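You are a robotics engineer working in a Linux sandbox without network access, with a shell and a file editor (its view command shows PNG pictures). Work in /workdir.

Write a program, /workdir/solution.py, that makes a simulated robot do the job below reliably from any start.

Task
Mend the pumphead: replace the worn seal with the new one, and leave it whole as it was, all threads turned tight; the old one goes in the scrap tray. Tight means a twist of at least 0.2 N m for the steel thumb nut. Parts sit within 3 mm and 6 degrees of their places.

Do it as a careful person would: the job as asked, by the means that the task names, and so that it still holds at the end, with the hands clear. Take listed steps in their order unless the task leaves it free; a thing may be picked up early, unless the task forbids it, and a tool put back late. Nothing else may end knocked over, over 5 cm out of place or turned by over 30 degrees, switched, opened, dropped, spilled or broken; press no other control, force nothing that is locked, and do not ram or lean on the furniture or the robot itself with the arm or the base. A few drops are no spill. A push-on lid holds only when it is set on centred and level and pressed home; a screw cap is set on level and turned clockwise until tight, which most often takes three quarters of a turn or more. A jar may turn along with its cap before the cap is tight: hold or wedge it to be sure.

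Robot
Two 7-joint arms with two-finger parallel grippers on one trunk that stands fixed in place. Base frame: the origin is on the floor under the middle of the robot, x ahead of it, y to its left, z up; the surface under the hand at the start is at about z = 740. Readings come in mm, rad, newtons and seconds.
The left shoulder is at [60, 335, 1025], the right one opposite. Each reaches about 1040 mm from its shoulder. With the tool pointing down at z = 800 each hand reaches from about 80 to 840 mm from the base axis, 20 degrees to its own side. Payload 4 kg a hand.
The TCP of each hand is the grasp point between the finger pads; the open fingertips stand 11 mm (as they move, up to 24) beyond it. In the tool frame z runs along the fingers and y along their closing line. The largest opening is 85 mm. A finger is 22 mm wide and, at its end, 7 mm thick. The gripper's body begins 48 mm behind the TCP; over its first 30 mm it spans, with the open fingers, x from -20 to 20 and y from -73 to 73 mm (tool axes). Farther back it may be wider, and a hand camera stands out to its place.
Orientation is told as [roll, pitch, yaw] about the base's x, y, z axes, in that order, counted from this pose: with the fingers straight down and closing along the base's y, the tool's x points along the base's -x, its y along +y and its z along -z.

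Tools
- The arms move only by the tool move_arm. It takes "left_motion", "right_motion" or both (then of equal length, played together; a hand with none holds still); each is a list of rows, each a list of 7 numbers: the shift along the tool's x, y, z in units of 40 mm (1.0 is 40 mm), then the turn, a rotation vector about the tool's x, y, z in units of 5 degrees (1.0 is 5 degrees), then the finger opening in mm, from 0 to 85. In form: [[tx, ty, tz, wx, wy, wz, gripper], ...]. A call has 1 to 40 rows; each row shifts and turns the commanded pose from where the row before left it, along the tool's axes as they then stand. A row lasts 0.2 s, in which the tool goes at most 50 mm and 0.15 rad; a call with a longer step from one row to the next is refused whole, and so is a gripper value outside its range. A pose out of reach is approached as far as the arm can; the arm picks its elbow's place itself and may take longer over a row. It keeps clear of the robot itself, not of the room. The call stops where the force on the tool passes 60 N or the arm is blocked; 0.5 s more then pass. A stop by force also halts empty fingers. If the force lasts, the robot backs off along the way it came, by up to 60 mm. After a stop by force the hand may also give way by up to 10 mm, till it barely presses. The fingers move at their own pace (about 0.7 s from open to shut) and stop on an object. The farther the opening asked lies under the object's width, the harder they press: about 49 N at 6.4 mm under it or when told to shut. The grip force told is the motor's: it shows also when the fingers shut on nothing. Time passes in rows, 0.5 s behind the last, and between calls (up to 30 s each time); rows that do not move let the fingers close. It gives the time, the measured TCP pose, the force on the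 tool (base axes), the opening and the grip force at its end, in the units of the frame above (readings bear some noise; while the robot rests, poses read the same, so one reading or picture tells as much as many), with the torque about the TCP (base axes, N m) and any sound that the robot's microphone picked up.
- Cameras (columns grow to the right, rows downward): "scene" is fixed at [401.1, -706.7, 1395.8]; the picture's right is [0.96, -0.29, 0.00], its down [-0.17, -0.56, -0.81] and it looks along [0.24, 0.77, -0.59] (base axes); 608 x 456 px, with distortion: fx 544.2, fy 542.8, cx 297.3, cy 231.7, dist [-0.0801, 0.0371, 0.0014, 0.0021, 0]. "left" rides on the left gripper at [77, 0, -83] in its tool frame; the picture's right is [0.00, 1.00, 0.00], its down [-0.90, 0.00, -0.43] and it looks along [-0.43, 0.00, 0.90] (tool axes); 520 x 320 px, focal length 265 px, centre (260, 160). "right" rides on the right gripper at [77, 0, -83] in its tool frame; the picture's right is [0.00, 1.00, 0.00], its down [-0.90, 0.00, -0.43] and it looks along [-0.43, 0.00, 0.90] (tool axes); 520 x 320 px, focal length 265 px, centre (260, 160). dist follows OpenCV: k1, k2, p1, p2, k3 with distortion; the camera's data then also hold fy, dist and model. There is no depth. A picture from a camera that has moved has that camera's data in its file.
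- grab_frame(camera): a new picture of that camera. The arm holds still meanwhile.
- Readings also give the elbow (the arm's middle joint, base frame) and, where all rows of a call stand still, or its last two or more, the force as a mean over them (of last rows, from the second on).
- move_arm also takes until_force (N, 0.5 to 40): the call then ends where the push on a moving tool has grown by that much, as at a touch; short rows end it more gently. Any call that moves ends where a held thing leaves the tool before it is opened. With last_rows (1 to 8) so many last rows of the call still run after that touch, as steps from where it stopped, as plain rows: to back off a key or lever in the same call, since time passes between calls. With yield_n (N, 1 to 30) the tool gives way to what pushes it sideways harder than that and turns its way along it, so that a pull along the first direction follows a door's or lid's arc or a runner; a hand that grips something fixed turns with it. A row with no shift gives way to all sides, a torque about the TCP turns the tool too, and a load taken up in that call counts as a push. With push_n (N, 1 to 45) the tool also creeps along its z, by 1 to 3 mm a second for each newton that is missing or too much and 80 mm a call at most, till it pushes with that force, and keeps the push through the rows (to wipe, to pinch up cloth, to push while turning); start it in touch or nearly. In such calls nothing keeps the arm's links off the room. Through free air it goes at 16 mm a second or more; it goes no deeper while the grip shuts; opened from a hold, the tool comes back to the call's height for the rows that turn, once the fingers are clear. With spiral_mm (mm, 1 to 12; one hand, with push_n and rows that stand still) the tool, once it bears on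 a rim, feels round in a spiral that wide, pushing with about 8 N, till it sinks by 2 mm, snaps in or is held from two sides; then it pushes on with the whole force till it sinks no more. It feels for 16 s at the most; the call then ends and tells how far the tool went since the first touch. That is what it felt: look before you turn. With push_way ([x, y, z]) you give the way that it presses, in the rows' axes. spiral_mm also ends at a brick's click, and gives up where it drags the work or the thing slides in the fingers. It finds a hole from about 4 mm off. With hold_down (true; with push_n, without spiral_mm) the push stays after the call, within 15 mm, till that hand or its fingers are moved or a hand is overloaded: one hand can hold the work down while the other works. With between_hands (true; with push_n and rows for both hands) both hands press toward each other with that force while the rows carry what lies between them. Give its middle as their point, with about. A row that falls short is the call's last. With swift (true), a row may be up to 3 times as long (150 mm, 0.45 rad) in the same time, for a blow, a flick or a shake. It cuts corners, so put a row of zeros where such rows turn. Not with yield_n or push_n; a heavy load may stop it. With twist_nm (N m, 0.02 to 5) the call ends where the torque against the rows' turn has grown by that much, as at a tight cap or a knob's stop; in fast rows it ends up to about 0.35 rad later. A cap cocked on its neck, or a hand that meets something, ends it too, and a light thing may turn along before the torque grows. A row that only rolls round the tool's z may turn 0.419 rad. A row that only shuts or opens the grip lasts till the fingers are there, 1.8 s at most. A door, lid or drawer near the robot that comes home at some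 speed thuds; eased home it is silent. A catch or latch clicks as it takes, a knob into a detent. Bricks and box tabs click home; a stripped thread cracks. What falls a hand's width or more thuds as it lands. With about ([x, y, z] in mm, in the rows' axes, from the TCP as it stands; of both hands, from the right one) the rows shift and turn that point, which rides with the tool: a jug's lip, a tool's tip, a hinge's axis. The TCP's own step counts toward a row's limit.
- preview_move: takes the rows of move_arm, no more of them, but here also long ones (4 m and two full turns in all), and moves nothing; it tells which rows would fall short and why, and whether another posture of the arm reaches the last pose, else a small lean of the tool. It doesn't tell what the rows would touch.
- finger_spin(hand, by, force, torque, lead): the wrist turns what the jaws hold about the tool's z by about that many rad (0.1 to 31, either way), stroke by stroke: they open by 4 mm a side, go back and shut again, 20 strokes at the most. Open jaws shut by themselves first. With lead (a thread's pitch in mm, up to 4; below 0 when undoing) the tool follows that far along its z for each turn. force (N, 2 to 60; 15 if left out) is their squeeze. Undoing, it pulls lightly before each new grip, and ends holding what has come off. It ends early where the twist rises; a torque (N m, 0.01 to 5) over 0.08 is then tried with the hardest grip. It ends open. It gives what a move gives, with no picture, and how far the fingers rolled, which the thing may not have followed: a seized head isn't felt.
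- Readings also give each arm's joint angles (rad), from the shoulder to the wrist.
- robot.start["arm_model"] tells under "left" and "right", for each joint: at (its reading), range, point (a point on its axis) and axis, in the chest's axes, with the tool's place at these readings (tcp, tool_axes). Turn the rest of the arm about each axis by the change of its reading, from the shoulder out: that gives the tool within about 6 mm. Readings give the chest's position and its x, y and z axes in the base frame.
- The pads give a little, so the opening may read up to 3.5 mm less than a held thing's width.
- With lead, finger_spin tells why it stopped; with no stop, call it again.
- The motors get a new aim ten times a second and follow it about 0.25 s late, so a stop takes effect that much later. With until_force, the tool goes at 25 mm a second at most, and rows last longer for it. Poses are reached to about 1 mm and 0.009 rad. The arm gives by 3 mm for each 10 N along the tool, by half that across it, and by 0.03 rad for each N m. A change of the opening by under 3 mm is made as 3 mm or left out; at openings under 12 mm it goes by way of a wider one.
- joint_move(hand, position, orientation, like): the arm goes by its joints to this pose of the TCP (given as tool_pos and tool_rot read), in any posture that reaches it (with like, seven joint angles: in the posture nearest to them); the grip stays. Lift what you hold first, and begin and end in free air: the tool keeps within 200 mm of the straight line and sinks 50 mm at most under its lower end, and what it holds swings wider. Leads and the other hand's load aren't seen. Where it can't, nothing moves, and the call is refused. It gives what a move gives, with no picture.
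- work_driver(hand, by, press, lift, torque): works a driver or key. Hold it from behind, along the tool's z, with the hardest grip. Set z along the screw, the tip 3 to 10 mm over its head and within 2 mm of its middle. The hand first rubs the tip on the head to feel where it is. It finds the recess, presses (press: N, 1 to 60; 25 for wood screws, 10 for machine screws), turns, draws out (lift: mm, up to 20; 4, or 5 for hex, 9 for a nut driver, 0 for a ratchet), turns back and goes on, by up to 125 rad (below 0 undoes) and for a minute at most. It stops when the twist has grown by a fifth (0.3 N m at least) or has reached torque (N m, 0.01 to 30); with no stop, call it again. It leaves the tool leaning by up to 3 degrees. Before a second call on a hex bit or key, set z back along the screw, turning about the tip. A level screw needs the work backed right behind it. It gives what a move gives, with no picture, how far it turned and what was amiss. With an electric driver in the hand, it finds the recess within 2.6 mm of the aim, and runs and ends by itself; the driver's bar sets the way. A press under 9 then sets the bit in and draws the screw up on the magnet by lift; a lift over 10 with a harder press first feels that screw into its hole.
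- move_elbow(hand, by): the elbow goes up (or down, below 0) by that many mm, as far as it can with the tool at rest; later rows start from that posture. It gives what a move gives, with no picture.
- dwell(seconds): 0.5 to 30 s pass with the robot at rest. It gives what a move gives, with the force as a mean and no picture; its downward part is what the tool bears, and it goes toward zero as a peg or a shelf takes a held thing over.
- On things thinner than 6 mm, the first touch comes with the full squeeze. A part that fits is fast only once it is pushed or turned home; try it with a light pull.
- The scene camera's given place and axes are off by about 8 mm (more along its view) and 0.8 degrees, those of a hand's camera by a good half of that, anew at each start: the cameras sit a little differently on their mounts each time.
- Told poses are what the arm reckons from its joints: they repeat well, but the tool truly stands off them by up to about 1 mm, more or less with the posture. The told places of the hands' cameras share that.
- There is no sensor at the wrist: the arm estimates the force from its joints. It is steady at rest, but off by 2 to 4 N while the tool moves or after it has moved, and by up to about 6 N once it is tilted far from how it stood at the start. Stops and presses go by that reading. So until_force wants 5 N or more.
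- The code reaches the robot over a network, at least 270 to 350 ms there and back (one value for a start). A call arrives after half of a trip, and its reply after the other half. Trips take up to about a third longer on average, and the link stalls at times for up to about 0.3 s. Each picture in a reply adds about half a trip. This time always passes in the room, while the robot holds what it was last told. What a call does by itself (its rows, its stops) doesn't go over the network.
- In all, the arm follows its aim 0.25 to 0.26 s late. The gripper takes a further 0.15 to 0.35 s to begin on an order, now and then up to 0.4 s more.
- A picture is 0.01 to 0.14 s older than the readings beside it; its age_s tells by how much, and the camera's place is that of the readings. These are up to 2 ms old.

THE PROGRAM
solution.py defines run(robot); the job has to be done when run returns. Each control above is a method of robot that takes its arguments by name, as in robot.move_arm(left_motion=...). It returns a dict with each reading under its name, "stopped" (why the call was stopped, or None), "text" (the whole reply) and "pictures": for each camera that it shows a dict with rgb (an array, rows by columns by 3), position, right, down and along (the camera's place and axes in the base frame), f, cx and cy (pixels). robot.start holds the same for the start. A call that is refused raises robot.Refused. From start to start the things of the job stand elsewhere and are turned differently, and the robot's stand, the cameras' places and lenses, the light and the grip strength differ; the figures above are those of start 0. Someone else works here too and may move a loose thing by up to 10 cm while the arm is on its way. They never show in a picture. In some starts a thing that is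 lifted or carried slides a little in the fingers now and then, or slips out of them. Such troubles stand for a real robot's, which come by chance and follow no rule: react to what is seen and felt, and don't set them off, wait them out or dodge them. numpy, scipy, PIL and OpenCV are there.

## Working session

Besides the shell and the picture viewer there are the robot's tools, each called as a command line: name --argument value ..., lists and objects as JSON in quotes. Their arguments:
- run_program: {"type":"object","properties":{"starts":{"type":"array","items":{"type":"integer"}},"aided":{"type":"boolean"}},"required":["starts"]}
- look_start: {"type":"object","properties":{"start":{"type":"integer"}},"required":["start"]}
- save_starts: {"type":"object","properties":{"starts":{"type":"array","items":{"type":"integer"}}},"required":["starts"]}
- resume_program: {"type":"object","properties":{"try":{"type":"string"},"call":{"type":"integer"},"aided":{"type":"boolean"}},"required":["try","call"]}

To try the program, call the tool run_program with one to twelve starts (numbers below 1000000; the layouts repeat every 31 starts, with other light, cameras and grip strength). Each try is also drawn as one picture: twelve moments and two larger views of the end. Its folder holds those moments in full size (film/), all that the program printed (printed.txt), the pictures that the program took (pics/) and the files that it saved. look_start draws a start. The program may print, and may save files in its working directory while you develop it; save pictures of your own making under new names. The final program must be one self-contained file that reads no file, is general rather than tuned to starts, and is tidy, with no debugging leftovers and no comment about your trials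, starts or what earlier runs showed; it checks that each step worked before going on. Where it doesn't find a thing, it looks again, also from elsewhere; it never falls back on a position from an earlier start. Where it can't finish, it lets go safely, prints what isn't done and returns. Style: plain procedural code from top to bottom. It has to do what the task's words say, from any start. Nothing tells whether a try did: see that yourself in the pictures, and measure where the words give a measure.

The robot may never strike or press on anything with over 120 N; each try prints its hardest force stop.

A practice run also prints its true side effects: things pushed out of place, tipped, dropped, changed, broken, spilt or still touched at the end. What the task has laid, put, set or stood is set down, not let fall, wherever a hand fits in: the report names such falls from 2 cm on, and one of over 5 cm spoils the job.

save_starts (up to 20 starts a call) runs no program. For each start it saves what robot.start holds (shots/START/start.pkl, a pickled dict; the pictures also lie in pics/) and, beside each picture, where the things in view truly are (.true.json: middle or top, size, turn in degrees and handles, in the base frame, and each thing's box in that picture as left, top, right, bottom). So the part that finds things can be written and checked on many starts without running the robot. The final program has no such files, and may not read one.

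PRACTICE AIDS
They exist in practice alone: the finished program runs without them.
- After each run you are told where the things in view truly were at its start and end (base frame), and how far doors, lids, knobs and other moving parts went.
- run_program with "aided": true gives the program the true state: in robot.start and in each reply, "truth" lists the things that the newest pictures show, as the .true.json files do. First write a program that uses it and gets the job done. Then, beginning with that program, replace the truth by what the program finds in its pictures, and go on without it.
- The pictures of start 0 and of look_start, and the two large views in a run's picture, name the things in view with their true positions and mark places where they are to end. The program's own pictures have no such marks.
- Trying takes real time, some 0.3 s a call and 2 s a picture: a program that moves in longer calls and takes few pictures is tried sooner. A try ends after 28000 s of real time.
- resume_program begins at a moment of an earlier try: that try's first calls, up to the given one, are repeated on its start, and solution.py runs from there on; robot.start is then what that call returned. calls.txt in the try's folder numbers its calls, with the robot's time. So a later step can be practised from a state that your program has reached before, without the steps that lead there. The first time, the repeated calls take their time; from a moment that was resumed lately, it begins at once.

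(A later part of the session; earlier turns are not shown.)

```bash
cd /workdir; wc -l dev/main.py; sed -n 1,420p dev/main.py
```

```text
1315 dev/main.py
"""Replaces the worn seal of the pumphead with the new one.

The hand cameras survey the bench and are calibrated on the pump. The thumb nuts, the clamp bar and
the head block are laid aside, the worn seal goes into the scrap tray and the new one onto the
piston, and the parts go back in reverse order. Each part is found anew before it is taken,
measured in the fingers before it is put down, and looked at afterwards.

Lengths are in mm and angles in degrees. The place of a thing is (centre, axes). A pose of the tool
is (x, y, z, yaw, tilt), where the tilt turns it about the closing line of the fingers.
"""
from contextlib import suppress
from itertools import product
from types import SimpleNamespace

import cv2
import numpy as np
from scipy.ndimage import maximum_filter1d
from scipy.optimize import least_squares
from scipy.spatial.transform import Rotation

UP = np.array([0.0, 0.0, 1.0])
LEVEL = np.eye(3)
CENTRE = (0, 0, 0)

SIDE = {"left": 1, "right": -1}
SHOULDER = {hand: np.array([60.0, 330.0 * side, 1025.0]) for hand, side in SIDE.items()}
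REST = {hand: np.array([450.0, 460.0 * side, 1030.0, 60.0 * side, 0]) for hand, side in SIDE.items()}
POSTURE = [-0.6, 0.35, -0.3, 1.6, 0.1, 1.3, 2.4]  # joint angles at rest: elbow up, nothing turned over
UPPER_ARM, FOREARM = 420.8, 314.4
WRIST = 309.5                       # from the tool point back to the wrist
REACH = 733.0                       # from the shoulder to the wrist
WINDING = np.array([12.0, 322.0])   # the range of the last joint, as a yaw from the arm's direction
TILTS = (-45, 30)                   # beyond these the flange or the camera meets the table
EYE = np.array([77.0, 0.0, -83.0])  # the hand camera in the tool's frame, and where it looks
GAZE = np.array([-0.43, 0.0, 0.9])

CELL = 2.0                          # the map of the bench
CORNER = np.array([250.0, -600.0])
CELLS = np.stack(np.mgrid[:376, :601], -1) * CELL + CORNER

NUT_WIDTH = 26
BLOCK_LENGTH = 70                   # of the clamp bar, and of the head block between its ports
PITCH = 1.0                         # of the studs' thread
THREAD = 6.5                        # from where a nut starts to where it is tight
CLEARANCE = 15                      # by which the fingers open wider than a part
TWIST = 0.25                        # N m that a tight nut has to resist

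now = SimpleNamespace()             # all that the program knows about the robot and the bench


class Mishap(Exception):
    """A step went wrong and can be tried again."""


class Unfinished(Exception):
    """The job cannot be carried on."""


# ---------------------------------------------------------------- shapes

def turn(axis, angle):
    return Rotation.from_euler(axis, angle, degrees=True).as_matrix()


def heading(vector):
    return np.degrees(np.arctan2(vector[..., 1], vector[..., 0]))


def wrapped(angle):
    return (angle + 180) % 360 - 180


def circle(radius, z, face, x=0.0, wall=False):
    """Edge points of a level circle, each with its tangent and the normals of its two faces."""
    angle = np.linspace(0, 2 * np.pi, max(12, int(radius * 3)), endpoint=False)
    out = np.stack([np.cos(angle), np.sin(angle), 0 * angle], 1)
    flat = np.tile(UP * face, (len(angle), 1))
    return np.stack([out * radius + [x, 0, z], np.cross(UP, out), flat, out if wall else flat], 1)


def outline(length, width, z, face, corner=3.0, step=4.0):
    """Edge points of a level rectangle, without its rounded corners."""
    points = []
    for out in np.array([[1, 0, 0], [-1, 0, 0], [0, 1, 0], [0, -1, 0]], float):
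        along = np.cross(UP, out)
        away, half = (length / 2, width / 2) if out[0] else (width / 2, length / 2)
        for s in np.linspace(corner - half, half - corner, int(2 * half / step)):
            points.append([out * away + along * s + UP * z, along, UP * face, out])
    return np.array(points)


def block(low, high, step=6.0):
    """Points on the surface of a box."""
    ticks = [np.linspace(a, b, int(np.ceil((b - a) / step)) + 1) for a, b in zip(low, high)]
    points = np.stack(np.meshgrid(*ticks), -1).reshape(-1, 3)
    return points[(np.isclose(points, low) | np.isclose(points, high)).any(1)]


def drilled_block(length, width, height):
    """Edges of a block with two holes for the studs."""
    uprights = [[(x * (length - 1) / 2, y * (width - 1) / 2, z), UP, (x, 0, 0), (0, y, 0)]
                for x in (1, -1) for y in (1, -1) for z in np.arange(3 - height / 2, height / 2, 4)]
    return np.vstack([uprights] + [edge for face in (1, -1) for edge in (
        outline(length, width, face * height / 2, face),
        circle(3.35, face * height / 2, face, 25), circle(3.35, face * height / 2, face, -25))])


def part(size, edges, marks, tips, seat=None, bite=2.3, circular=False, body=None):
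    """A loose thing, described from its centre.

    The marks tell which colour it shows where, and it is spotted by the first of them. It can lie
    tipped about its x axis by any of the tips. Its seat is counted from the pump's foot, and the
    fingertips reach past its centre by the bite.
    """
    size, edges = np.array(size, float), np.vstack(edges)
    colour, mark = next(iter(marks.items()), (None, CENTRE))
    body = np.vstack(body) if body else edges[:, 0] if circular else block(-size / 2, size / 2)
    return SimpleNamespace(size=size, edges=edges, marks=marks, colour=colour, mark=np.array(mark, float),
                           tips=tips, seat=seat, bite=bite, circular=circular, body=body)


NUT_TOP = np.vstack([circle(3.3, 7.5, 1), circle(12.3, 7.5, 1, wall=True)])
NUT = [NUT_TOP, circle(12.9, -1.5, -1, wall=True), circle(7, -7.5, -1),
       circle(3.2, 7.5, 1), circle(3.2, -7.5, -1), circle(3.3, -7.5, -1)]  # the dark hole counts twice
SEAL = [circle(3.3, 4.5, 1), circle(5.3, 4.5, 1), circle(6.9, 4.5, 1), circle(8.9, 4.5, 1, wall=True),
        circle(8.7, -4.5, -1, wall=True), circle(3.3, -4.5, -1)]
PORTS = [circle(4.8, out, 1, wall=True) @ turn("y", way) for way in (90, -90) for out in (43, 50)]
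PARTS = {
    "inlet nut": part((26, 26, 15), NUT, {}, (0, 45, 90, 180), (25, 0, 102.5), bite=4.0, circular=True),
    "outlet nut": part((26, 26, 15), NUT, {}, (0, 45, 90, 180), (-25, 0, 102.5), bite=4.0, circular=True),
    "clamp bar": part((70, 22, 9), [drilled_block(69.5, 21.6, 9)], {"blue": CENTRE}, (0, 90), (0, 0, 90.5)),
    "head block": part((100, 34, 30), [drilled_block(69.9, 33.8, 30), circle(9.2, -15, -1), *PORTS],
                       {"blue": (46, 0, 0), "red": (-46, 0, 0)}, (0, 90, -90, 180), (0, 0, 71), bite=6.0,
                       body=[block((-35, -17, -15), (35, 17, 15)), block((-50, -5, -5), (50, 5, 5))]),
    "worn seal": part((18, 18, 9), SEAL, {"brown": CENTRE}, (0, 45, 90, 180), (0, 0, 68.5), circular=True),
    "new seal": part((18, 18, 9), SEAL, {"yellow": CENTRE}, (0, 45, 90, 180), (0, 0, 68.5), circular=True),
    "scrap tray": part((120, 90, 22), [outline(119.5, 89.5, 11, 1, 10), outline(115, 85.5, 11, 1, 10)],
                       {"red": CENTRE}, (0,)),
}
BOARD = (170, 200, 8)
NUTS = ("inlet nut", "outlet nut")

# The fixed body of the pump as (x, length, width, height): plate, drive, wash housing, backup ring,
# piston and studs. Its x axis points to the blue inlet.
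PUMP_BODY = [(0, 150, 90, 8), (0, 84, 54, 42), (0, 70, 34, 56), (0, 18, 18, 64), (0, 6, 6, 77),
             (25, 6, 6, 108), (-25, 6, 6, 108)]
SCREW = circle(4.3, 0, 1)
LANDMARKS = ([(SCREW, np.array([x, y, 8.5])) for x in (-63, 63) for y in (-33, 33)]
             + [(NUT_TOP, np.array(PARTS[name].seat)) for name in NUTS])


def shifted(edges, by):
    return edges + np.array([by, [0, 0, 0], [0, 0, 0], [0, 0, 0]], float)


BASE_EDGES = np.vstack([outline(150, 90, 8, 1, step=6), outline(84, 54, 42, 1, step=6)]
                       + [shifted(*landmark) for landmark in LANDMARKS[:4]])
PUMP_EDGES = np.vstack([BASE_EDGES] + [shifted(*landmark) for landmark in LANDMARKS[4:]])


def finger_length(opening):
    """How far the fingertips stand beyond the tool point."""
    return np.sqrt(57 ** 2 - (opening / 2 - 5.5) ** 2) - 32.7


def finger_shape(opening, side):
    tip, y = finger_length(opening), opening / 2
    return np.vstack([block((-11, y, tip - 38), (11, y + 7, tip), 5.5),
                      block((-11, y + 2, tip - 38), (11, y + 14, tip - 18), 7),
                      block((-18, y + 2, -60), (18, y + 30, tip - 42), 8)]) * [1, side, 1]


def hand_shape(opening):
    """Points on the fingers, the gripper's body, the flange and the camera, in the tool's frame."""
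    return np.vstack([finger_shape(opening, 1), finger_shape(opening, -1),
                      block((-20, -73, -78), (20, 73, -48), 9), block((-48, -48, -220), (48, 48, -78), 12),
                      block((50, -25, -125), (105, 25, -68), 9)])


# ---------------------------------------------------------------- the map of the bench

def disc(radius):
    size = 2 * int(radius / CELL) + 1
    return cv2.getStructuringElement(cv2.MORPH_ELLIPSE, (size, size))


def trimmed(cells, radius):
    """The cells without their specks and narrow strips."""
    return cv2.morphologyEx(np.uint8(cells), cv2.MORPH_OPEN, disc(radius)) > 0


def cell_of(points):
    index = np.rint((points[..., :2] - CORNER) / CELL).astype(int)
    return index[..., 0].clip(0, CELLS.shape[0] - 1), index[..., 1].clip(0, CELLS.shape[1] - 1)


def footprint(points):
    """The cells under the convex hull of the points."""
    corners = np.rint((points[:, 1::-1] - CORNER[::-1]) / CELL * 16).astype(np.int32)
    mask = np.zeros(CELLS.shape[:2], np.uint8)
    return cv2.fillConvexPoly(mask, cv2.convexHull(corners), 1, shift=4) > 0


def rectangle(place, length, width, x=0.0):
    corners = np.array([[x + a * length / 2, b * width / 2, 0] for a in (-1, 1) for b in (-1, 1)])
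    return footprint(place[0] + corners @ place[1].T)


def relief(without=None):
    """The height of all that is known to stand on the bench, but for one part and the held one."""
    height = now.ground + np.float32(now.table)
    pump = now.pump[now.hand]
    for x, length, width, top in PUMP_BODY:
        height[rectangle(pump, length, width, x)] = now.table + top
    for name, (centre, axes) in now.place.items():
        if name == without or (now.hold and name == now.hold.name):
            continue
        points = centre + PARTS[name].body @ axes.T
        under = footprint(points)
        if name == "scrap tray":
            floor = rectangle((centre, axes), 108, 78)
            height[floor] = np.maximum(height[floor], points[:, 2].min() + 4)
            under &= ~floor
        height[under] = np.maximum(height[under], points[:, 2].max())
    return height


def headroom(poses, shape, height, margin):
    """How far a shape on the tool stays above the relief at each pose, with a margin to the sides."""
    poses = np.atleast_2d(poses)
    points = shape @ tool_axes(poses).transpose(0, 2, 1) + poses[:, None, :3]
    return (points[..., 2] - cv2.dilate(height, disc(margin))[cell_of(points)]).min(1)


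def in_sight(eye, point, height):
    line = np.linspace(point, eye, 120)[2:]
    return (line[:, 2] >= height[cell_of(line)]).all()


def map_bench(views):
    """Sorts the bench into bare table, the parts board and tall things such as the leaflet."""
    points = np.dstack([CELLS, np.full(CELLS.shape[:2], now.table)])
    seen, bare, board, red = np.any([[sample(view, mask, points) for mask in (
        view.clear, view.colour["table"], view.colour["board"], view.colour["red"])] for view in views], 0)
    bare = trimmed(bare, 6)
    known = rectangle(now.pump[now.hand], 156, 96) | trimmed(red, 6)

    count, labels, stats, _ = cv2.connectedComponentsWithStats(np.uint8(trimmed(board & ~bare & ~known, 6)))
    for label in range(1, count):
        if stats[label, cv2.CC_STAT_AREA] * CELL ** 2 > 10000:
            middle, _, yaw = cv2.minAreaRect(np.float32(CELLS[labels == label]))
            fits = [fit(views, outline(*BOARD, 1, step=8), (np.r_[middle, now.table], turn("z", yaw + way)),
                        (12, 12, 0, 0, 0, 6), 2000) for way in (0, 90)]
            now.ground[rectangle(max(fits, key=lambda found: found.gain).place, *BOARD[:2])] = BOARD[2]

    tall = trimmed(seen & ~bare & ~known & (now.ground == 0), 24)
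    rise = np.zeros(CELLS.shape[1])
    for row, cells in zip(now.ground, tall):  # they are taken to lean steeply away from the robot
        rise = np.minimum(rise + 1.9 * CELL, 270) * cells
        row[cells] = rise[cells]
    now.tall = cv2.dilate(np.uint8(tall), disc(4)) > 0
    now.bare = ~trimmed(~bare, 16)


# ---------------------------------------------------------------- moving

def pose_at(point, yaw, tilt=0.0):
    return np.r_[point[:3], yaw, tilt]


def tool_axes(pose):
    return turn("ZY", pose[..., 3:] * [1, -1]) @ turn("y", 180)


def measured(hand):
    axes = Rotation.from_euler("xyz", now.reading[hand + "_tool_rot"]).as_matrix() @ turn("y", 180)
    return np.array(now.reading[hand + "_tool_pos"], float), axes


def opening_of(hand):
    return now.reading[hand + "_opening"]


def pose_of(hand):
    """The commanded pose. The last joint tells how far round the yaw has gone."""
    position, axes = now.aim[hand]
    winding = 180 - np.degrees(now.reading[hand + "_joint angles"][6])
    rough = heading(position - SHOULDER[hand]) + SIDE[hand] * winding
    yaw, pitch, _ = Rotation.from_matrix(axes @ turn("y", 180)).as_euler("ZYX", degrees=True)
    return pose_at(position, rough + wrapped(yaw - rough), -pitch)


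def yaw_range(hand, point):
    return np.sort(heading(point[:3] - SHOULDER[hand]) + SIDE[hand] * WINDING)


def hand_for(point):
    return min(SIDE, key=lambda hand: np.linalg.norm(point - SHOULDER[hand]))


def wrist_of(hand, poses):
    return poses[:, :3] - WRIST * tool_axes(poses)[:, :, 2] - SHOULDER[hand]


def wrist_bend(hand, poses):
    """The angle between the forearm and the tool, with the elbow up."""
    wrist = wrist_of(hand, poses)
    span = np.linalg.norm(wrist, axis=1)
    cosine = np.clip((FOREARM ** 2 + span ** 2 - UPPER_ARM ** 2) / (2 * FOREARM * span), -1, 1)
    droop = np.degrees(np.arccos(cosine) - np.arcsin(wrist[:, 2] / span))
    forearm = turn("ZY", np.c_[heading(wrist), droop])[:, :, 0]
    return np.degrees(np.arccos((forearm * tool_axes(poses)[:, :, 2]).sum(1)))


def in_reach(hand, poses):
    wrist = wrist_of(hand, poses)
    winding = SIDE[hand] * (poses[:, 3] - heading(wrist))
    return ((np.linalg.norm(wrist, axis=1) <= REACH) & (np.linalg.norm(wrist[:, :2], axis=1) >= 260)
            & (winding >= WINDING[0] - 1) & (winding <= WINDING[1] + 1) & (wrist_bend(hand, poses) < 108))


def pulled_into_reach(hand, poses):
    wrist = wrist_of(hand, poses)
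    most = np.sqrt(REACH ** 2 - wrist[:, 2] ** 2)
    share = np.maximum(0, 1 - most / np.linalg.norm(wrist[:, :2], axis=1))
    return poses - np.pad(wrist[:, :2] * share[:, None], ((0, 0), (0, 3)))


def raised(poses, by):
    return poses + np.multiply.outer(by, [0, 0, 1, 0, 0])


def play(hand, steps, **options):
    """Runs steps (shift in mm and turn in degrees, along the tool's axes). Tells if they were stopped."""
    rows = [[*map(float, np.divide(step, [40, 40, 40, 5, 5, 5])), float(now.grip[hand])] for step in steps]
    now.reading = now.robot.move_arm(**{hand + "_motion": rows}, **options)
    stopped = now.reading["stopped"]
    position, axes = now.aim[hand]
    for step in steps:
        position = position + axes @ step[:3]
        axes = axes @ Rotation.from_rotvec(step[3:], degrees=True).as_matrix()
    fell_short = stopped or "out of reach" in now.reading["text"]
    now.aim[hand] = measured(hand) if fell_short else (position, axes)
    if now.hold and ("left the tool" in (stopped or "") or opening_of(hand) < now.hold.width * 0.7):
        name, now.hold, position = now.hold.name, None, measured(hand)[0]
        now.place[name] = np.r_[position[:2], relief(name)[cell_of(position)] + PARTS[name].size[2] / 2], LEVEL
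        raise Mishap("it slipped out of the fingers")
    if stopped and not options:
        raise Mishap("the arm was stopped: " + stopped)
    return bool(stopped)


def follow(hand, poses, **options):
    """Goes through the poses, one a row, as far as it gets."""
    for first in range(0, len(poses), 40):
        position, axes = now.aim[hand]
        steps = []
        for pose in poses[first:first + 40]:
            twist = Rotation.from_matrix(axes.T @ tool_axes(pose)).as_rotvec(degrees=True)
            steps.append(np.r_[axes.T @ (pose[:3] - position), twist])
            position, axes = pose[:3], tool_axes(pose)
        if play(hand, steps, **options) or "out of reach" in now.reading["text"]:
            return


def between(start, goal, step):
    rows = max(1, np.linalg.norm((goal - start)[:3]) / step, np.linalg.norm((goal - start)[3:]) / 7)
    return np.linspace(start, goal, int(np.ceil(rows)) + 1)[1:]


def glide(hand, poses, step=30.0):
    """Goes straight from pose to pose through free air, and lets the aim follow where the tool really lands."""
    way = np.vstack([pose_of(hand), poses])
    follow(hand, pulled_into_reach(hand, np.vstack([between(a, b, step) for a, b in zip(way, way[1:])])))
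    position, axes = now.aim[hand]
    real_position, real_axes = measured(hand)
    error = Rotation.from_matrix(real_axes @ axes.T).as_rotvec()
    share = 0.3 if np.linalg.norm(real_position - position) < 3.5 else 0.9
    now.aim[hand] = (position + share * (real_position - position),
                     Rotation.from_rotvec(share * error).as_matrix() @ axes)


def lower(hand, goal, past=0.0, force=7.0):
    """Goes down to a pose, or past it, until it touches. Tells how far above the pose it ended."""
    follow(hand, between(pose_of(hand), raised(goal, -past), 2.5), until_force=force)
    position, axes = measured(hand)
    askew = Rotation.from_matrix(axes.T @ tool_axes(goal)).magnitude()
    if np.linalg.norm(position[:2] - goal[:2]) > 6 or askew > np.radians(5):
        raise Mishap("the arm could not take the pose for it")
    return position[2] - goal[2]


def set_fingers(hand, opening):
    now.grip[hand] = opening
    play(hand, np.zeros((2, 6)))


def roll(hand, yaw, rise=0.0, **options):
    """Turns the tool about its own axis to a yaw. Tells if it was stopped."""
    angle = pose_of(hand)[3] - yaw
    rows = max(1, int(np.ceil(abs(angle) / 23)))
    return play(hand, np.tile([0, 0, -rise / rows, 0, 0, angle / rows], (rows, 1)), **options)


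def unfold(hand):
    """Brings an arm to rest by its joints, in the posture that all other moves count on."""
    now.reading = now.robot.joint_move(hand=hand, position=REST[hand][:3].tolist(),
                                       orientation=np.radians([0, 0, REST[hand][3]]).tolist(), like=POSTURE)
    now.aim[hand] = measured(hand)


def held_shape(hold):
    return hold.offset + PARTS[hold.name].body @ held_axes(hold).T


def held_axes(hold):
    return turn("YZX", [hold.lean + 180, hold.facing, hold.tip])


def safe_heights(hand, poses):
```

```bash
cd /workdir; sed -n 420,880p dev/main.py
```

```text
def safe_heights(hand, poses):
    """The heights at which hand and load clear everything at these poses."""
    shape = hand_shape(min(85.0, max(opening_of(hand), now.grip[hand])))
    if now.hold:
        shape = np.vstack([shape, held_shape(now.hold)])
    height = np.maximum(relief(), now.table + 30) if now.pump else np.float32(now.ground + now.table + 150)
    return np.atleast_2d(poses)[:, 2] + 9 - headroom(poses, shape, height, 14)


def travel(hand, goal, opening=None):
    """Takes an empty hand up, across and down to the goal, or to the lowest safe height above it."""
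    if now.hand != hand:
        travel(now.hand, REST[now.hand])
        now.hand = hand
    start = pose_of(hand)
    goal = raised(goal, max(0, safe_heights(hand, goal)[0] - goal[2]))
    over = safe_heights(hand, pulled_into_reach(hand, np.vstack([start, between(start, goal, 8)]))).max()
    if over > start[2] + 1:
        glide(hand, raised(start, over - start[2]), 16)
    if opening is not None:
        now.grip[hand] = opening
    glide(hand, raised(goal, max(0, over - goal[2])), 35)
    if over > goal[2] + 1:
        glide(hand, goal, 20)


def carry(hand, goal):
    """Takes a load to the lowest safe height above the goal, on each stretch no higher than need be."""
    start = pose_of(hand)
    goal = raised(goal, max(0, safe_heights(hand, goal)[0] - goal[2]))
    way = pulled_into_reach(hand, np.vstack([start, between(start, goal, 12)]))
    over = maximum_filter1d(safe_heights(hand, way), 3)
    way[:, 2] = np.minimum(np.maximum.accumulate(over), np.maximum.accumulate(over[::-1])[::-1])
    if over[0] > start[2] + 1:
        glide(hand, raised(start, over[0] - start[2]), 8)
    glide(hand, np.vstack([way[1:], goal]), 20)


# ---------------------------------------------------------------- seeing

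def shades(rgb):
    """Red against green, blue against green and brightness, all as logarithms."""
    log = np.log(cv2.GaussianBlur(rgb.astype(np.float32), (0, 0), 1.0) + 10)
    return np.dstack([log[..., 0] - log[..., 1], log[..., 2] - log[..., 1], log[..., 1]])


def table_shade(rgb):
    """The shade of the green table, which fills most of a picture taken from high up."""
    pixels = shades(rgb)[:185].reshape(-1, 3)
    pixels = pixels[pixels[:, 2] > np.log(70)]
    greenness = -pixels[:, 0] - pixels[:, 1]
    return np.median(pixels[greenness > np.percentile(greenness, 40)], 0)


def mount_camera(view, mount):
    """Corrects the told place of the camera by a shift and a turn along its own axes."""
    view.eye = view.told_eye + view.told_axes @ mount[:3]
    view.axes = view.told_axes @ Rotation.from_rotvec(mount[3:], degrees=True).as_matrix()


def project(view, points):
    local = (points - view.eye) @ view.axes
    return view.focal * local[..., :2] / np.maximum(local[..., 2:], 1.0) + view.middle


def sample(view, mask, points):
    """Reads a mask of the picture where these points show."""
    pixels = np.float32(project(view, points)).reshape(-1, points.shape[-2], 2)
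    return cv2.remap(np.uint8(mask), pixels, None, cv2.INTER_NEAREST) > 0


def develop(hand, picture):
    """Makes a view of a picture: its camera, what the fingers leave clear, its colours and its edges."""
    view = SimpleNamespace(
        hand=hand, focal=picture["f"], middle=np.array([picture["cx"], picture["cy"]]) - 0.5,
        told_eye=np.array(picture["position"], float),
        told_axes=np.array([picture["right"], picture["down"], picture["along"]], float).T)
    mount_camera(view, now.mount[hand])
    rgb = picture["rgb"]

    clear = np.ones(rgb.shape[:2], np.uint8)
    position, axes = measured(hand)
    for side in (1, -1):
        corners = project(view, position + finger_shape(min(85.0, opening_of(hand)), side) @ axes.T)
        cv2.fillConvexPoly(clear, cv2.convexHull(np.rint(corners).astype(np.int32)), 0)
    view.clear = cv2.erode(clear, np.ones((3, 3) if now.mount[hand].any() else (25, 25))) > 0

    red, blue, light = np.moveaxis(shades(rgb) - now.shade[hand], -1, 0)
    view.colour = {name: mask & view.clear for name, mask in {
        "table": (np.hypot(red, blue) < 0.06) & (light > -0.7),
        "board": (abs(red - 0.03) < 0.06) & (blue - red > 0.04) & (blue < 0.25) & (light < -0.25),
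        "yellow": (blue < -0.25) & (red > 0.05) & (red < -blue),
        "brown": (red > 0.17) & (red < 0.45) & (blue < -0.03) & (blue > -red) & (light < -0.5),
        "blue": (blue > 0.32) & (red < -0.1),
        "red": (red > 0.6) & (blue > -0.2)}.items()}

    large = cv2.resize(rgb, None, fx=2, fy=2, interpolation=cv2.INTER_CUBIC).astype(np.float32)
    log = np.log(cv2.GaussianBlur(large, (0, 0), 1.2) + 40)
    dx, dy = cv2.Sobel(log, cv2.CV_32F, 1, 0) / 4, cv2.Sobel(log, cv2.CV_32F, 0, 1) / 4
    xx, xy, yy = (dx * dx).sum(2), (dx * dy).sum(2), (dy * dy).sum(2)
    crest = cv2.dilate(np.sqrt(xx + yy), np.ones((7, 7))) + 0.08
    view.edges = np.dstack([xx, xy, yy, crest]) * np.kron(view.clear, np.ones((2, 2), np.float32))[..., None]
    return view


def look(hand):
    return develop(hand, now.robot.grab_frame(camera=hand)["pictures"][hand])


def match(views, edges, centres, axes):
    """Rates places of a model by the edges that the views show along it.

    The gain is for comparing places. The quality, from 0 to 1, is the share of edges found in the
    direction in which the fewest are found.
    """
    gain = found = wanted = 0
    for view in views:
        local = np.float32(edges.transpose(1, 0, 2))[:, None] @ np.float32(axes.transpose(0, 2, 1) @ view.axes)
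        point = local[0] + np.float32((centres - view.eye) @ view.axes)[:, None]
        ray = point / np.maximum(point[..., 2:], 1)
        shows = np.minimum(np.einsum("mni,mni->mn", local[2], ray), np.einsum("mni,mni->mn", local[3], ray)) < -0.1
        x, y = np.moveaxis(local[1, ..., :2] - ray[..., :2] * local[1, ..., 2:], -1, 0)
        x, y = (x, y) / (np.hypot(x, y) + 1e-6)
        pixel = np.float32((ray[..., :2] * view.focal + view.middle) * 2 + 0.5)
        xx, xy, yy, crest = np.moveaxis(cv2.remap(view.edges, pixel, None, cv2.INTER_LINEAR), -1, 0)
        along = xx * x * x + 2 * xy * x * y + yy * y * y
        edge = np.maximum(np.sqrt(np.maximum(xx + yy - along, 0)) - np.sqrt(np.maximum(along, 0)), 0)
        edge = (edge / (edge + 0.12) + 2 * edge / np.maximum(crest, 0.08)) / 3
        shows &= crest > 0
        gain = gain + ((edge - 0.15) * shows).mean(1) / len(views)
        ways = np.stack([x ** 4, y ** 4, (x + y) ** 4 / 4, (x - y) ** 4 / 4]) * shows
        found, wanted = found + (ways * edge).sum(2), wanted + ways.sum(2)
    return gain, (found / (wanted + len(edges) / 100)).min(0)


def fit(views, edges, place, spread, tries, shift_axes=LEVEL, turn_axes=LEVEL):
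    """Finds the place of a model that matches best, within a spread of three shifts and three turns."""
    spread = np.array(spread, float)
    size = np.linalg.norm(edges[:, 0], axis=1).max()
    step = np.minimum(spread, np.repeat([1.5, np.degrees(2 / size)], 3))
    step[:3] = np.maximum(step[:3], spread[:3] / 5)
    centres, axes = np.array(place[0], float)[None], place[1][None]
    for parents, children, width in [(1, tries, spread)] + [
            (max(3, min(tries // 100, 40) >> k), 24, step * 0.75 ** k) for k in range(10)]:
        centres, axes = (np.repeat(a[:parents], children, 0) for a in (centres, axes))
        noise = now.random.uniform(-1, 1, (len(centres), 6)) * width
        noise[::children] = 0
        centres = centres + noise[:, :3] @ shift_axes.T
        axes = Rotation.from_rotvec(noise[:, 3:] @ turn_axes.T, degrees=True).as_matrix() @ axes
        gain, quality = np.hstack([match(views, edges, centres[i:i + 500], axes[i:i + 500])
                                   for i in range(0, len(centres), 500)])
        best = np.arange(len(gain))
        if width is not spread:
            best = best[::children] + gain.reshape(-1, children).argmax(1)
        best = best[np.argsort(-gain[best])]
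        centres, axes, gain, quality = centres[best], axes[best], gain[best], quality[best]
    return SimpleNamespace(place=(centres[0], axes[0]), gain=gain[0], quality=quality[0])


def spots(view, colour):
    """Pixels at the middles of a colour's patches or, for bare steel, of compact things with edges."""
    if colour:
        patches = cv2.morphologyEx(np.uint8(view.colour[colour]), cv2.MORPH_CLOSE, np.ones((9, 9)))
        _, _, stats, middles = cv2.connectedComponentsWithStats(patches)
        order = np.argsort(-stats[1:, cv2.CC_STAT_AREA])
        return middles[1:][order][stats[1:, cv2.CC_STAT_AREA][order] >= 15]
    tensor = cv2.resize(view.edges[..., :3], None, fx=0.5, fy=0.5, interpolation=cv2.INTER_AREA)
    tensor = tensor / (tensor[..., :1] + tensor[..., 2:] + 0.02)
    sigma = 9 * view.focal / (view.eye[2] - now.table)
    xx, xy, yy = np.moveaxis(cv2.GaussianBlur(tensor, (0, 0), sigma), -1, 0)
    compact = (xx + yy) / 2 - np.hypot((xx - yy) / 2, xy)
    rows, columns = np.nonzero((compact == cv2.dilate(compact, np.ones((15, 15)))) & (compact > 0.03))
    return np.stack([columns, rows], 1)[np.argsort(-compact[rows, columns])]


def cast(view, pixels, height, rise):
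    """Follows the pixels' rays until they are only the rise above the relief."""
    rays = np.c_[(pixels - view.middle) / view.focal, np.ones(len(pixels))] @ view.axes.T
    levels = np.linspace(view.eye[2] - rise, now.table - 0.1, 300)
    points = view.eye + rays[:, None] * ((levels + rise - view.eye[2]) / rays[:, 2:])[..., None]
    return points[np.arange(len(pixels)), (height[cell_of(points)] >= levels).argmax(1)]


def candidates(name, view):
    """For each spot that might be the mark of a part, the points on its ray where the mark could be."""
    thing = PARTS[name]
    pixels, height = spots(view, thing.colour), relief(name)
    lows = cast(view, pixels, height, thing.size[2] / 2)
    highs = cast(view, pixels, cv2.dilate(height, disc(thing.size[0] / 2)), thing.size[2] / 2)
    return [np.linspace(low, high, int(np.linalg.norm(high - low) / 24 + 1.5)) for low, high in zip(lows, highs)
            if 280 < low[0] < 900 and abs(low[1]) < 540 and not now.tall[cell_of(low)]]


def has_colour(name, views, place):
    """Tells whether the views show one of the part's marks where it would be, or no colour on bare steel."""
    def share(colour, mark):
        around = block([-4] * 3, [4] * 3, 2) * (6 if name == "scrap tray" else 1)
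        return max(sample(view, view.colour[colour], place[0] + place[1] @ mark + around).mean() for view in views)

    if PARTS[name].marks:
        return any(share(colour, mark) > 0.1 for colour, mark in PARTS[name].marks.items())
    return all(share(colour, CENTRE) < 0.3 for colour in ("yellow", "brown", "blue", "red"))


def is_other_part(name, centre):
    return any(np.linalg.norm(centre - place[0]) < (14 if name in NUTS and other in NUTS else 8)
               for other, place in now.place.items() if other not in (name, "scrap tray"))


def can_rest(name, place, slack):
    """Tells whether a part would be borne by something at this place without sinking into it."""
    points = place[0] + PARTS[name].body @ place[1].T
    height, cells = relief(name), cell_of(points)
    solid = cv2.erode(height, disc(10 if PARTS[name].circular else 16))  # a block knocks small parts away
    below = cv2.dilate(height, disc(slack / 2))[cell_of(place[0])]
    return (place[0][2] - below < PARTS[name].size[0] / 2 + slack
            and (points[:, 2] - solid[cells]).min() > -slack
            and (points[:, 2] - cv2.dilate(height, disc(6))[cells]).min() < slack + 6)


def best_of(name, views, fits, slack):
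    """The fits that can be this part, the best first."""
    return sorted((found for found in fits if has_colour(name, views, found.place)
                   and not is_other_part(name, found.place[0]) and can_rest(name, found.place, slack)),
                  key=lambda found: -found.gain)


def identify(name, view, rays):
    """Fits a part on its way down onto its seat, and along each ray in the ways it can lie."""
    thing = PARTS[name]
    fits = []
    if thing.seat:
        seat, axes = seat_of(name, view.hand)
        fits.append(fit([view], thing.edges, (seat + UP * 25, axes), (3, 3, 26, 0, 0, 3), 3000))
    edges = shifted(thing.edges, -thing.mark)
    slack = 15 if name == "scrap tray" else 7
    for point in [point for ray in rays for point in ray]:
        sight = Rotation.align_vectors([point - view.eye], [UP])[0].as_matrix()
        for tip in thing.tips:
            spin = 0 if thing.circular and tip % 180 == 0 else 180
            found = fit([view], edges, (point, turn("x", tip)), (slack, slack, 14, 0, 0, spin),
                        (5000 if thing.circular else 10000) if spin else 1000, sight)
            found.place = found.place[0] - found.place[1] @ thing.mark, found.place[1]
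            fits.append(found)
    return best_of(name, [view], fits, 12)


def look_at(name, point, other_than=None):
    """Takes a close picture of a point with the nearer hand, from a side that has a clear sight of it."""
    hand = hand_for(point)
    yaws = np.arange(*yaw_range(hand, point), 10)
    poses = np.array([pose_at(point + UP * (65 + PARTS[name].size[0] / 2), yaw) for yaw in yaws])
    poses = pulled_into_reach(hand, poses)
    poses = raised(poses, np.maximum(0, 12 - headroom(poses, hand_shape(60), relief(), 14)))
    poses = pulled_into_reach(hand, poses)
    axes = tool_axes(poses)
    eyes = poses[:, :3] + axes @ EYE
    distance = np.linalg.norm(point - eyes, axis=1)
    off_axis = np.arccos(((point - eyes) * (axes @ GAZE)).sum(1) / distance)
    height = relief(name)
    top = point + UP * PARTS[name].size[2] / 2
    hidden = [np.mean([not in_sight(eye, top + side, height) for side in block((-7, -7, 0), (7, 7, 0), 14)])
              for eye in eyes]
    cost = distance / 50 + 3 * off_axis + abs(yaws - pose_of(hand)[3]) / 200 + 6 * np.array(hidden)
    if other_than:
        cost += 5 * (np.linalg.norm(eyes - other_than.eye, axis=1) < 85)
    travel(hand, poses[cost.argmin()], 60)
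    return look(hand)


def fits_near(name, view, point, radius):
    rays = [ray for ray in candidates(name, view) if np.linalg.norm(ray - point, axis=1).min() < radius]
    return identify(name, view, rays[:6])


def inspect(name, view, first):
    """Fits a part anew with a second picture from another side. Gives None if nothing is there."""
    thing = PARTS[name]
    views = [view, look_at(name, first.place[0], view)]
    mark = first.place[0] + first.place[1] @ thing.mark
    guesses = [first] + [found for view in views for found in fits_near(name, view, mark, 22)[:3]]
    wobble = 20 if thing.circular else 10
    fits = [fit(views, thing.edges, guess.place, (4, 4, 5, wobble, wobble, 4), 3000) for guess in guesses]
    if thing.circular:
        centre = max(fits, key=lambda found: found.gain).place[0]
        fits.append(fit(views, thing.edges, (centre, LEVEL), (4, 4, 4, 180, 180, 180), 20000))
    fits = best_of(name, views, fits, 5)
    if not fits:
        return None
    found = fit(views, thing.edges, fits[0].place, (1, 1, 2, 4, 4, 2), 1000)
    centre, axes = found.place
    if name == "clamp bar" and axes[2, 2] < 0:
        found.place = centre, axes = centre, axes @ turn("x", 180)
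    level = fit(views, thing.edges, (centre, turn("z", heading(axes[:, 0]))), (2, 2, 4, 0, 0, 2), 1000)
    found = level if level.gain > (0.92 if axes[2, 2] > 0.95 else 1.0) * found.gain else found
    if name == "head block":  # more of its edges are hidden in any view
        found.gain *= 1.25
    return found if found.quality > 0.2 and found.gain > 0.1 else None


def confirm(name, view):
    """Tells if a part that has not been disturbed is still where it was."""
    thing = PARTS[name]
    found = fit([view], thing.edges, now.place[name], (4, 4, 0, 0, 0, 0 if thing.circular else 5), 1000)
    if found.quality < (0.2 if is_seated(name) else 0.3) or not has_colour(name, [view], found.place):
        return False
    now.place[name] = found.place
    return True


def track_pump(view):
    """Follows the pump if a knock has shifted it."""
    centre, axes = now.pump[view.hand]
    still = fit([view], BASE_EDGES, (centre, axes), (0.3, 0.3, 0, 0, 0, 0.2), 50)
    moved = fit([view], BASE_EDGES, (centre, axes), (8, 8, 0, 0, 0, 6), 3000)
    if moved.quality > 0.2 and moved.gain > 1.25 * still.gain:
        seated = [name for name in now.place if is_seated(name)]
        shift, twist = moved.place[0] - centre, moved.place[1] @ axes.T
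        now.pump = {hand: (centre + shift, twist @ axes) for hand, (centre, axes) in now.pump.items()}
        now.place.update({name: seat_of(name, view.hand) for name in seated})


def search(name, view, centre):
    """Yields what inspections find: first in the given view, then from stations ever farther away."""
    fits = [found for found in fits_near(name, view, centre, 130) if found.quality > 0.2]
    if fits:
        yield inspect(name, view, fits[0])
    stations = [np.array([x, y, now.table + 180]) for x in (380, 540, 700) for y in (-390, -130, 130, 390)]
    stations.sort(key=lambda station: np.linalg.norm(station - centre))
    for station in [centre * [1, 1, 0] + UP * (now.table + 180)] + stations:
        hand = hand_for(station)
        for winding in (15, 195):
            yaw = heading(station - SHOULDER[hand]) + SIDE[hand] * winding
            travel(hand, pose_at(station, yaw), 85)
            wide, tried = look(hand), []
            for found in identify(name, wide, candidates(name, wide)[:12]):
                point = found.place[0]
                if found.quality > 0.2 and len(tried) < 2 and all(np.linalg.norm(point - t) > 30 for t in tried):
                    tried.append(point)
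                    view = look_at(name, point)
                    yield inspect(name, view, (fits_near(name, view, point, 50) + [found])[0])


def find(name):
    """Finds a part where it is thought to be, or else searches. A faint fit counts only if none is clear."""
    centre = now.place[name][0]
    view = look_at(name, centre)
    if np.linalg.norm((centre - now.pump[view.hand][0])[:2]) < 40:
        track_pump(view)
    if name in now.sure and confirm(name, view):
        return
    fits = []
    for found in filter(None, search(name, view, centre)):
        fits.append(found)
        if found.gain > 0.135:
            break
    if not fits:
        raise Unfinished(f"the {name} was not found")
    now.place[name] = max(fits, key=lambda found: found.gain).place
    now.sure.add(name)


# ---------------------------------------------------------------- getting to know the bench

def seat_of(name, hand):
    centre, axes = now.pump[hand]
    return centre + axes @ PARTS[name].seat, axes


def find_pump(views):
    """The pump is the blue patch round which its edges fit best; the leaflet only shows pictures of it."""
    flat = np.full(CELLS.shape[:2], now.table)
    fits = [fit([view], PUMP_EDGES, (point - UP * 92, LEVEL), (14, 14, 6, 0, 0, 90), 15000)
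            for view in views for point in cast(view, spots(view, "blue")[:3], flat, 92)]
    best = max(fits, key=lambda found: found.quality, default=None)
    return best.place if best and best.quality > 0.24 else None


def survey():
    """Looks the bench over from high up with both hands, until the pump is found."""
    views = [develop(hand, now.robot.start["pictures"][hand]) for hand in SIDE]
    for hand in SIDE:
        unfold(hand)
    for y, twist in ((150, 15), (20, 60), (300, 100)):
        fresh = []
        for hand in SIDE:
            for x in (670, 470):
                station = np.array([x, y * SIDE[hand], now.table + 235])
                travel(hand, pose_at(station, heading(station - SHOULDER[hand]) + SIDE[hand] * twist))
                fresh.append(look(hand))
        views += fresh
        place = find_pump(fresh)
        if place:
            now.pump = {hand: (place[0] * [1, 1, 0] + UP * now.table, place[1]) for hand in SIDE}
            now.place = {name: seat_of(name, now.hand) for name in ("head block", "clamp bar") + NUTS}
            return views
    raise Unfinished("the pump was not found")


def circle_pump(hand, windings):
    """Takes pictures of the pump from all round."""
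    centre = now.pump[hand][0]
    views = []
    for winding in windings:
        yaw = heading(centre - SHOULDER[hand]) + SIDE[hand] * winding
        travel(hand, pose_at(centre + UP * 160, yaw), 70)
        views.append(look(hand))
    return views


def feel_height():
    """Touches the top of a nut, which tells the height of the table."""
    hand = hand_for(now.pump[now.hand][0])
    nut = min((now.place[name][0] for name in NUTS), key=lambda at: np.linalg.norm(at - SHOULDER[hand]))
    pose = pose_at(nut + UP * (7.5 + finger_length(0)), pose_of(hand)[3])
    travel(hand, raised(pose, 15), 0)
    set_fingers(hand, 0)
    error = lower(hand, pose, past=15)
    if abs(error) > 12:
        raise Unfinished("the pump is not where it was seen")
    glide(hand, raised(pose, 25))
    now.table += error
    now.pump = {hand: (centre + UP * error, axes) for hand, (centre, axes) in now.pump.items()}


def calibrate(hand, views):
    """Solves for the camera's mount and the pump's place from its screws and nuts. Tells if that worked."""
    height = relief()
    sightings = []
    for view in views:
        centre, axes = fit([view], PUMP_EDGES, now.pump[hand], (14, 14, 10, 0, 0, 3), 8000).place
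        for edges, at in LANDMARKS:
            if edges is SCREW and not in_sight(view.eye, now.pump[hand][0] + now.pump[hand][1] @ at, height):
                continue
            found = fit([view], edges, (centre + axes @ at, LEVEL), (2, 2, 0, 0, 0, 0), 200)
            if found.quality > 0.35:
                at, seen = at + UP * edges[0, 0, 2], found.place[0] + UP * edges[0, 0, 2]
                sightings.append((view, at, project(view, seen)))
    if len(sightings) < 12:
        return False

    def pump_of(x):
        return now.pump[hand][0] + [x[6], x[7], 0], turn("z", x[8]) @ now.pump[hand][1]

    def misses(x):
        centre, axes = pump_of(x)
        for view in views:
            mount_camera(view, x[:6])
        errors = [project(view, centre + axes @ at) - pixel for view, at, pixel in sightings]
        return np.r_[np.ravel(errors), x[:6] * [0.03, 0.03, 0.03, 0.3, 0.3, 0.3]]

    rough = least_squares(misses, np.zeros(9), loss="soft_l1").x
    best = least_squares(misses, rough, loss="cauchy", f_scale=0.4).x
    if np.median(abs(misses(best))) > 0.5:
        return False
    now.mount[hand], now.pump[hand] = best[:6], pump_of(best)
    return True


def face_inlet(views):
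    """Turns the pump's x axis toward its blue inlet, away from the red outlet."""
```

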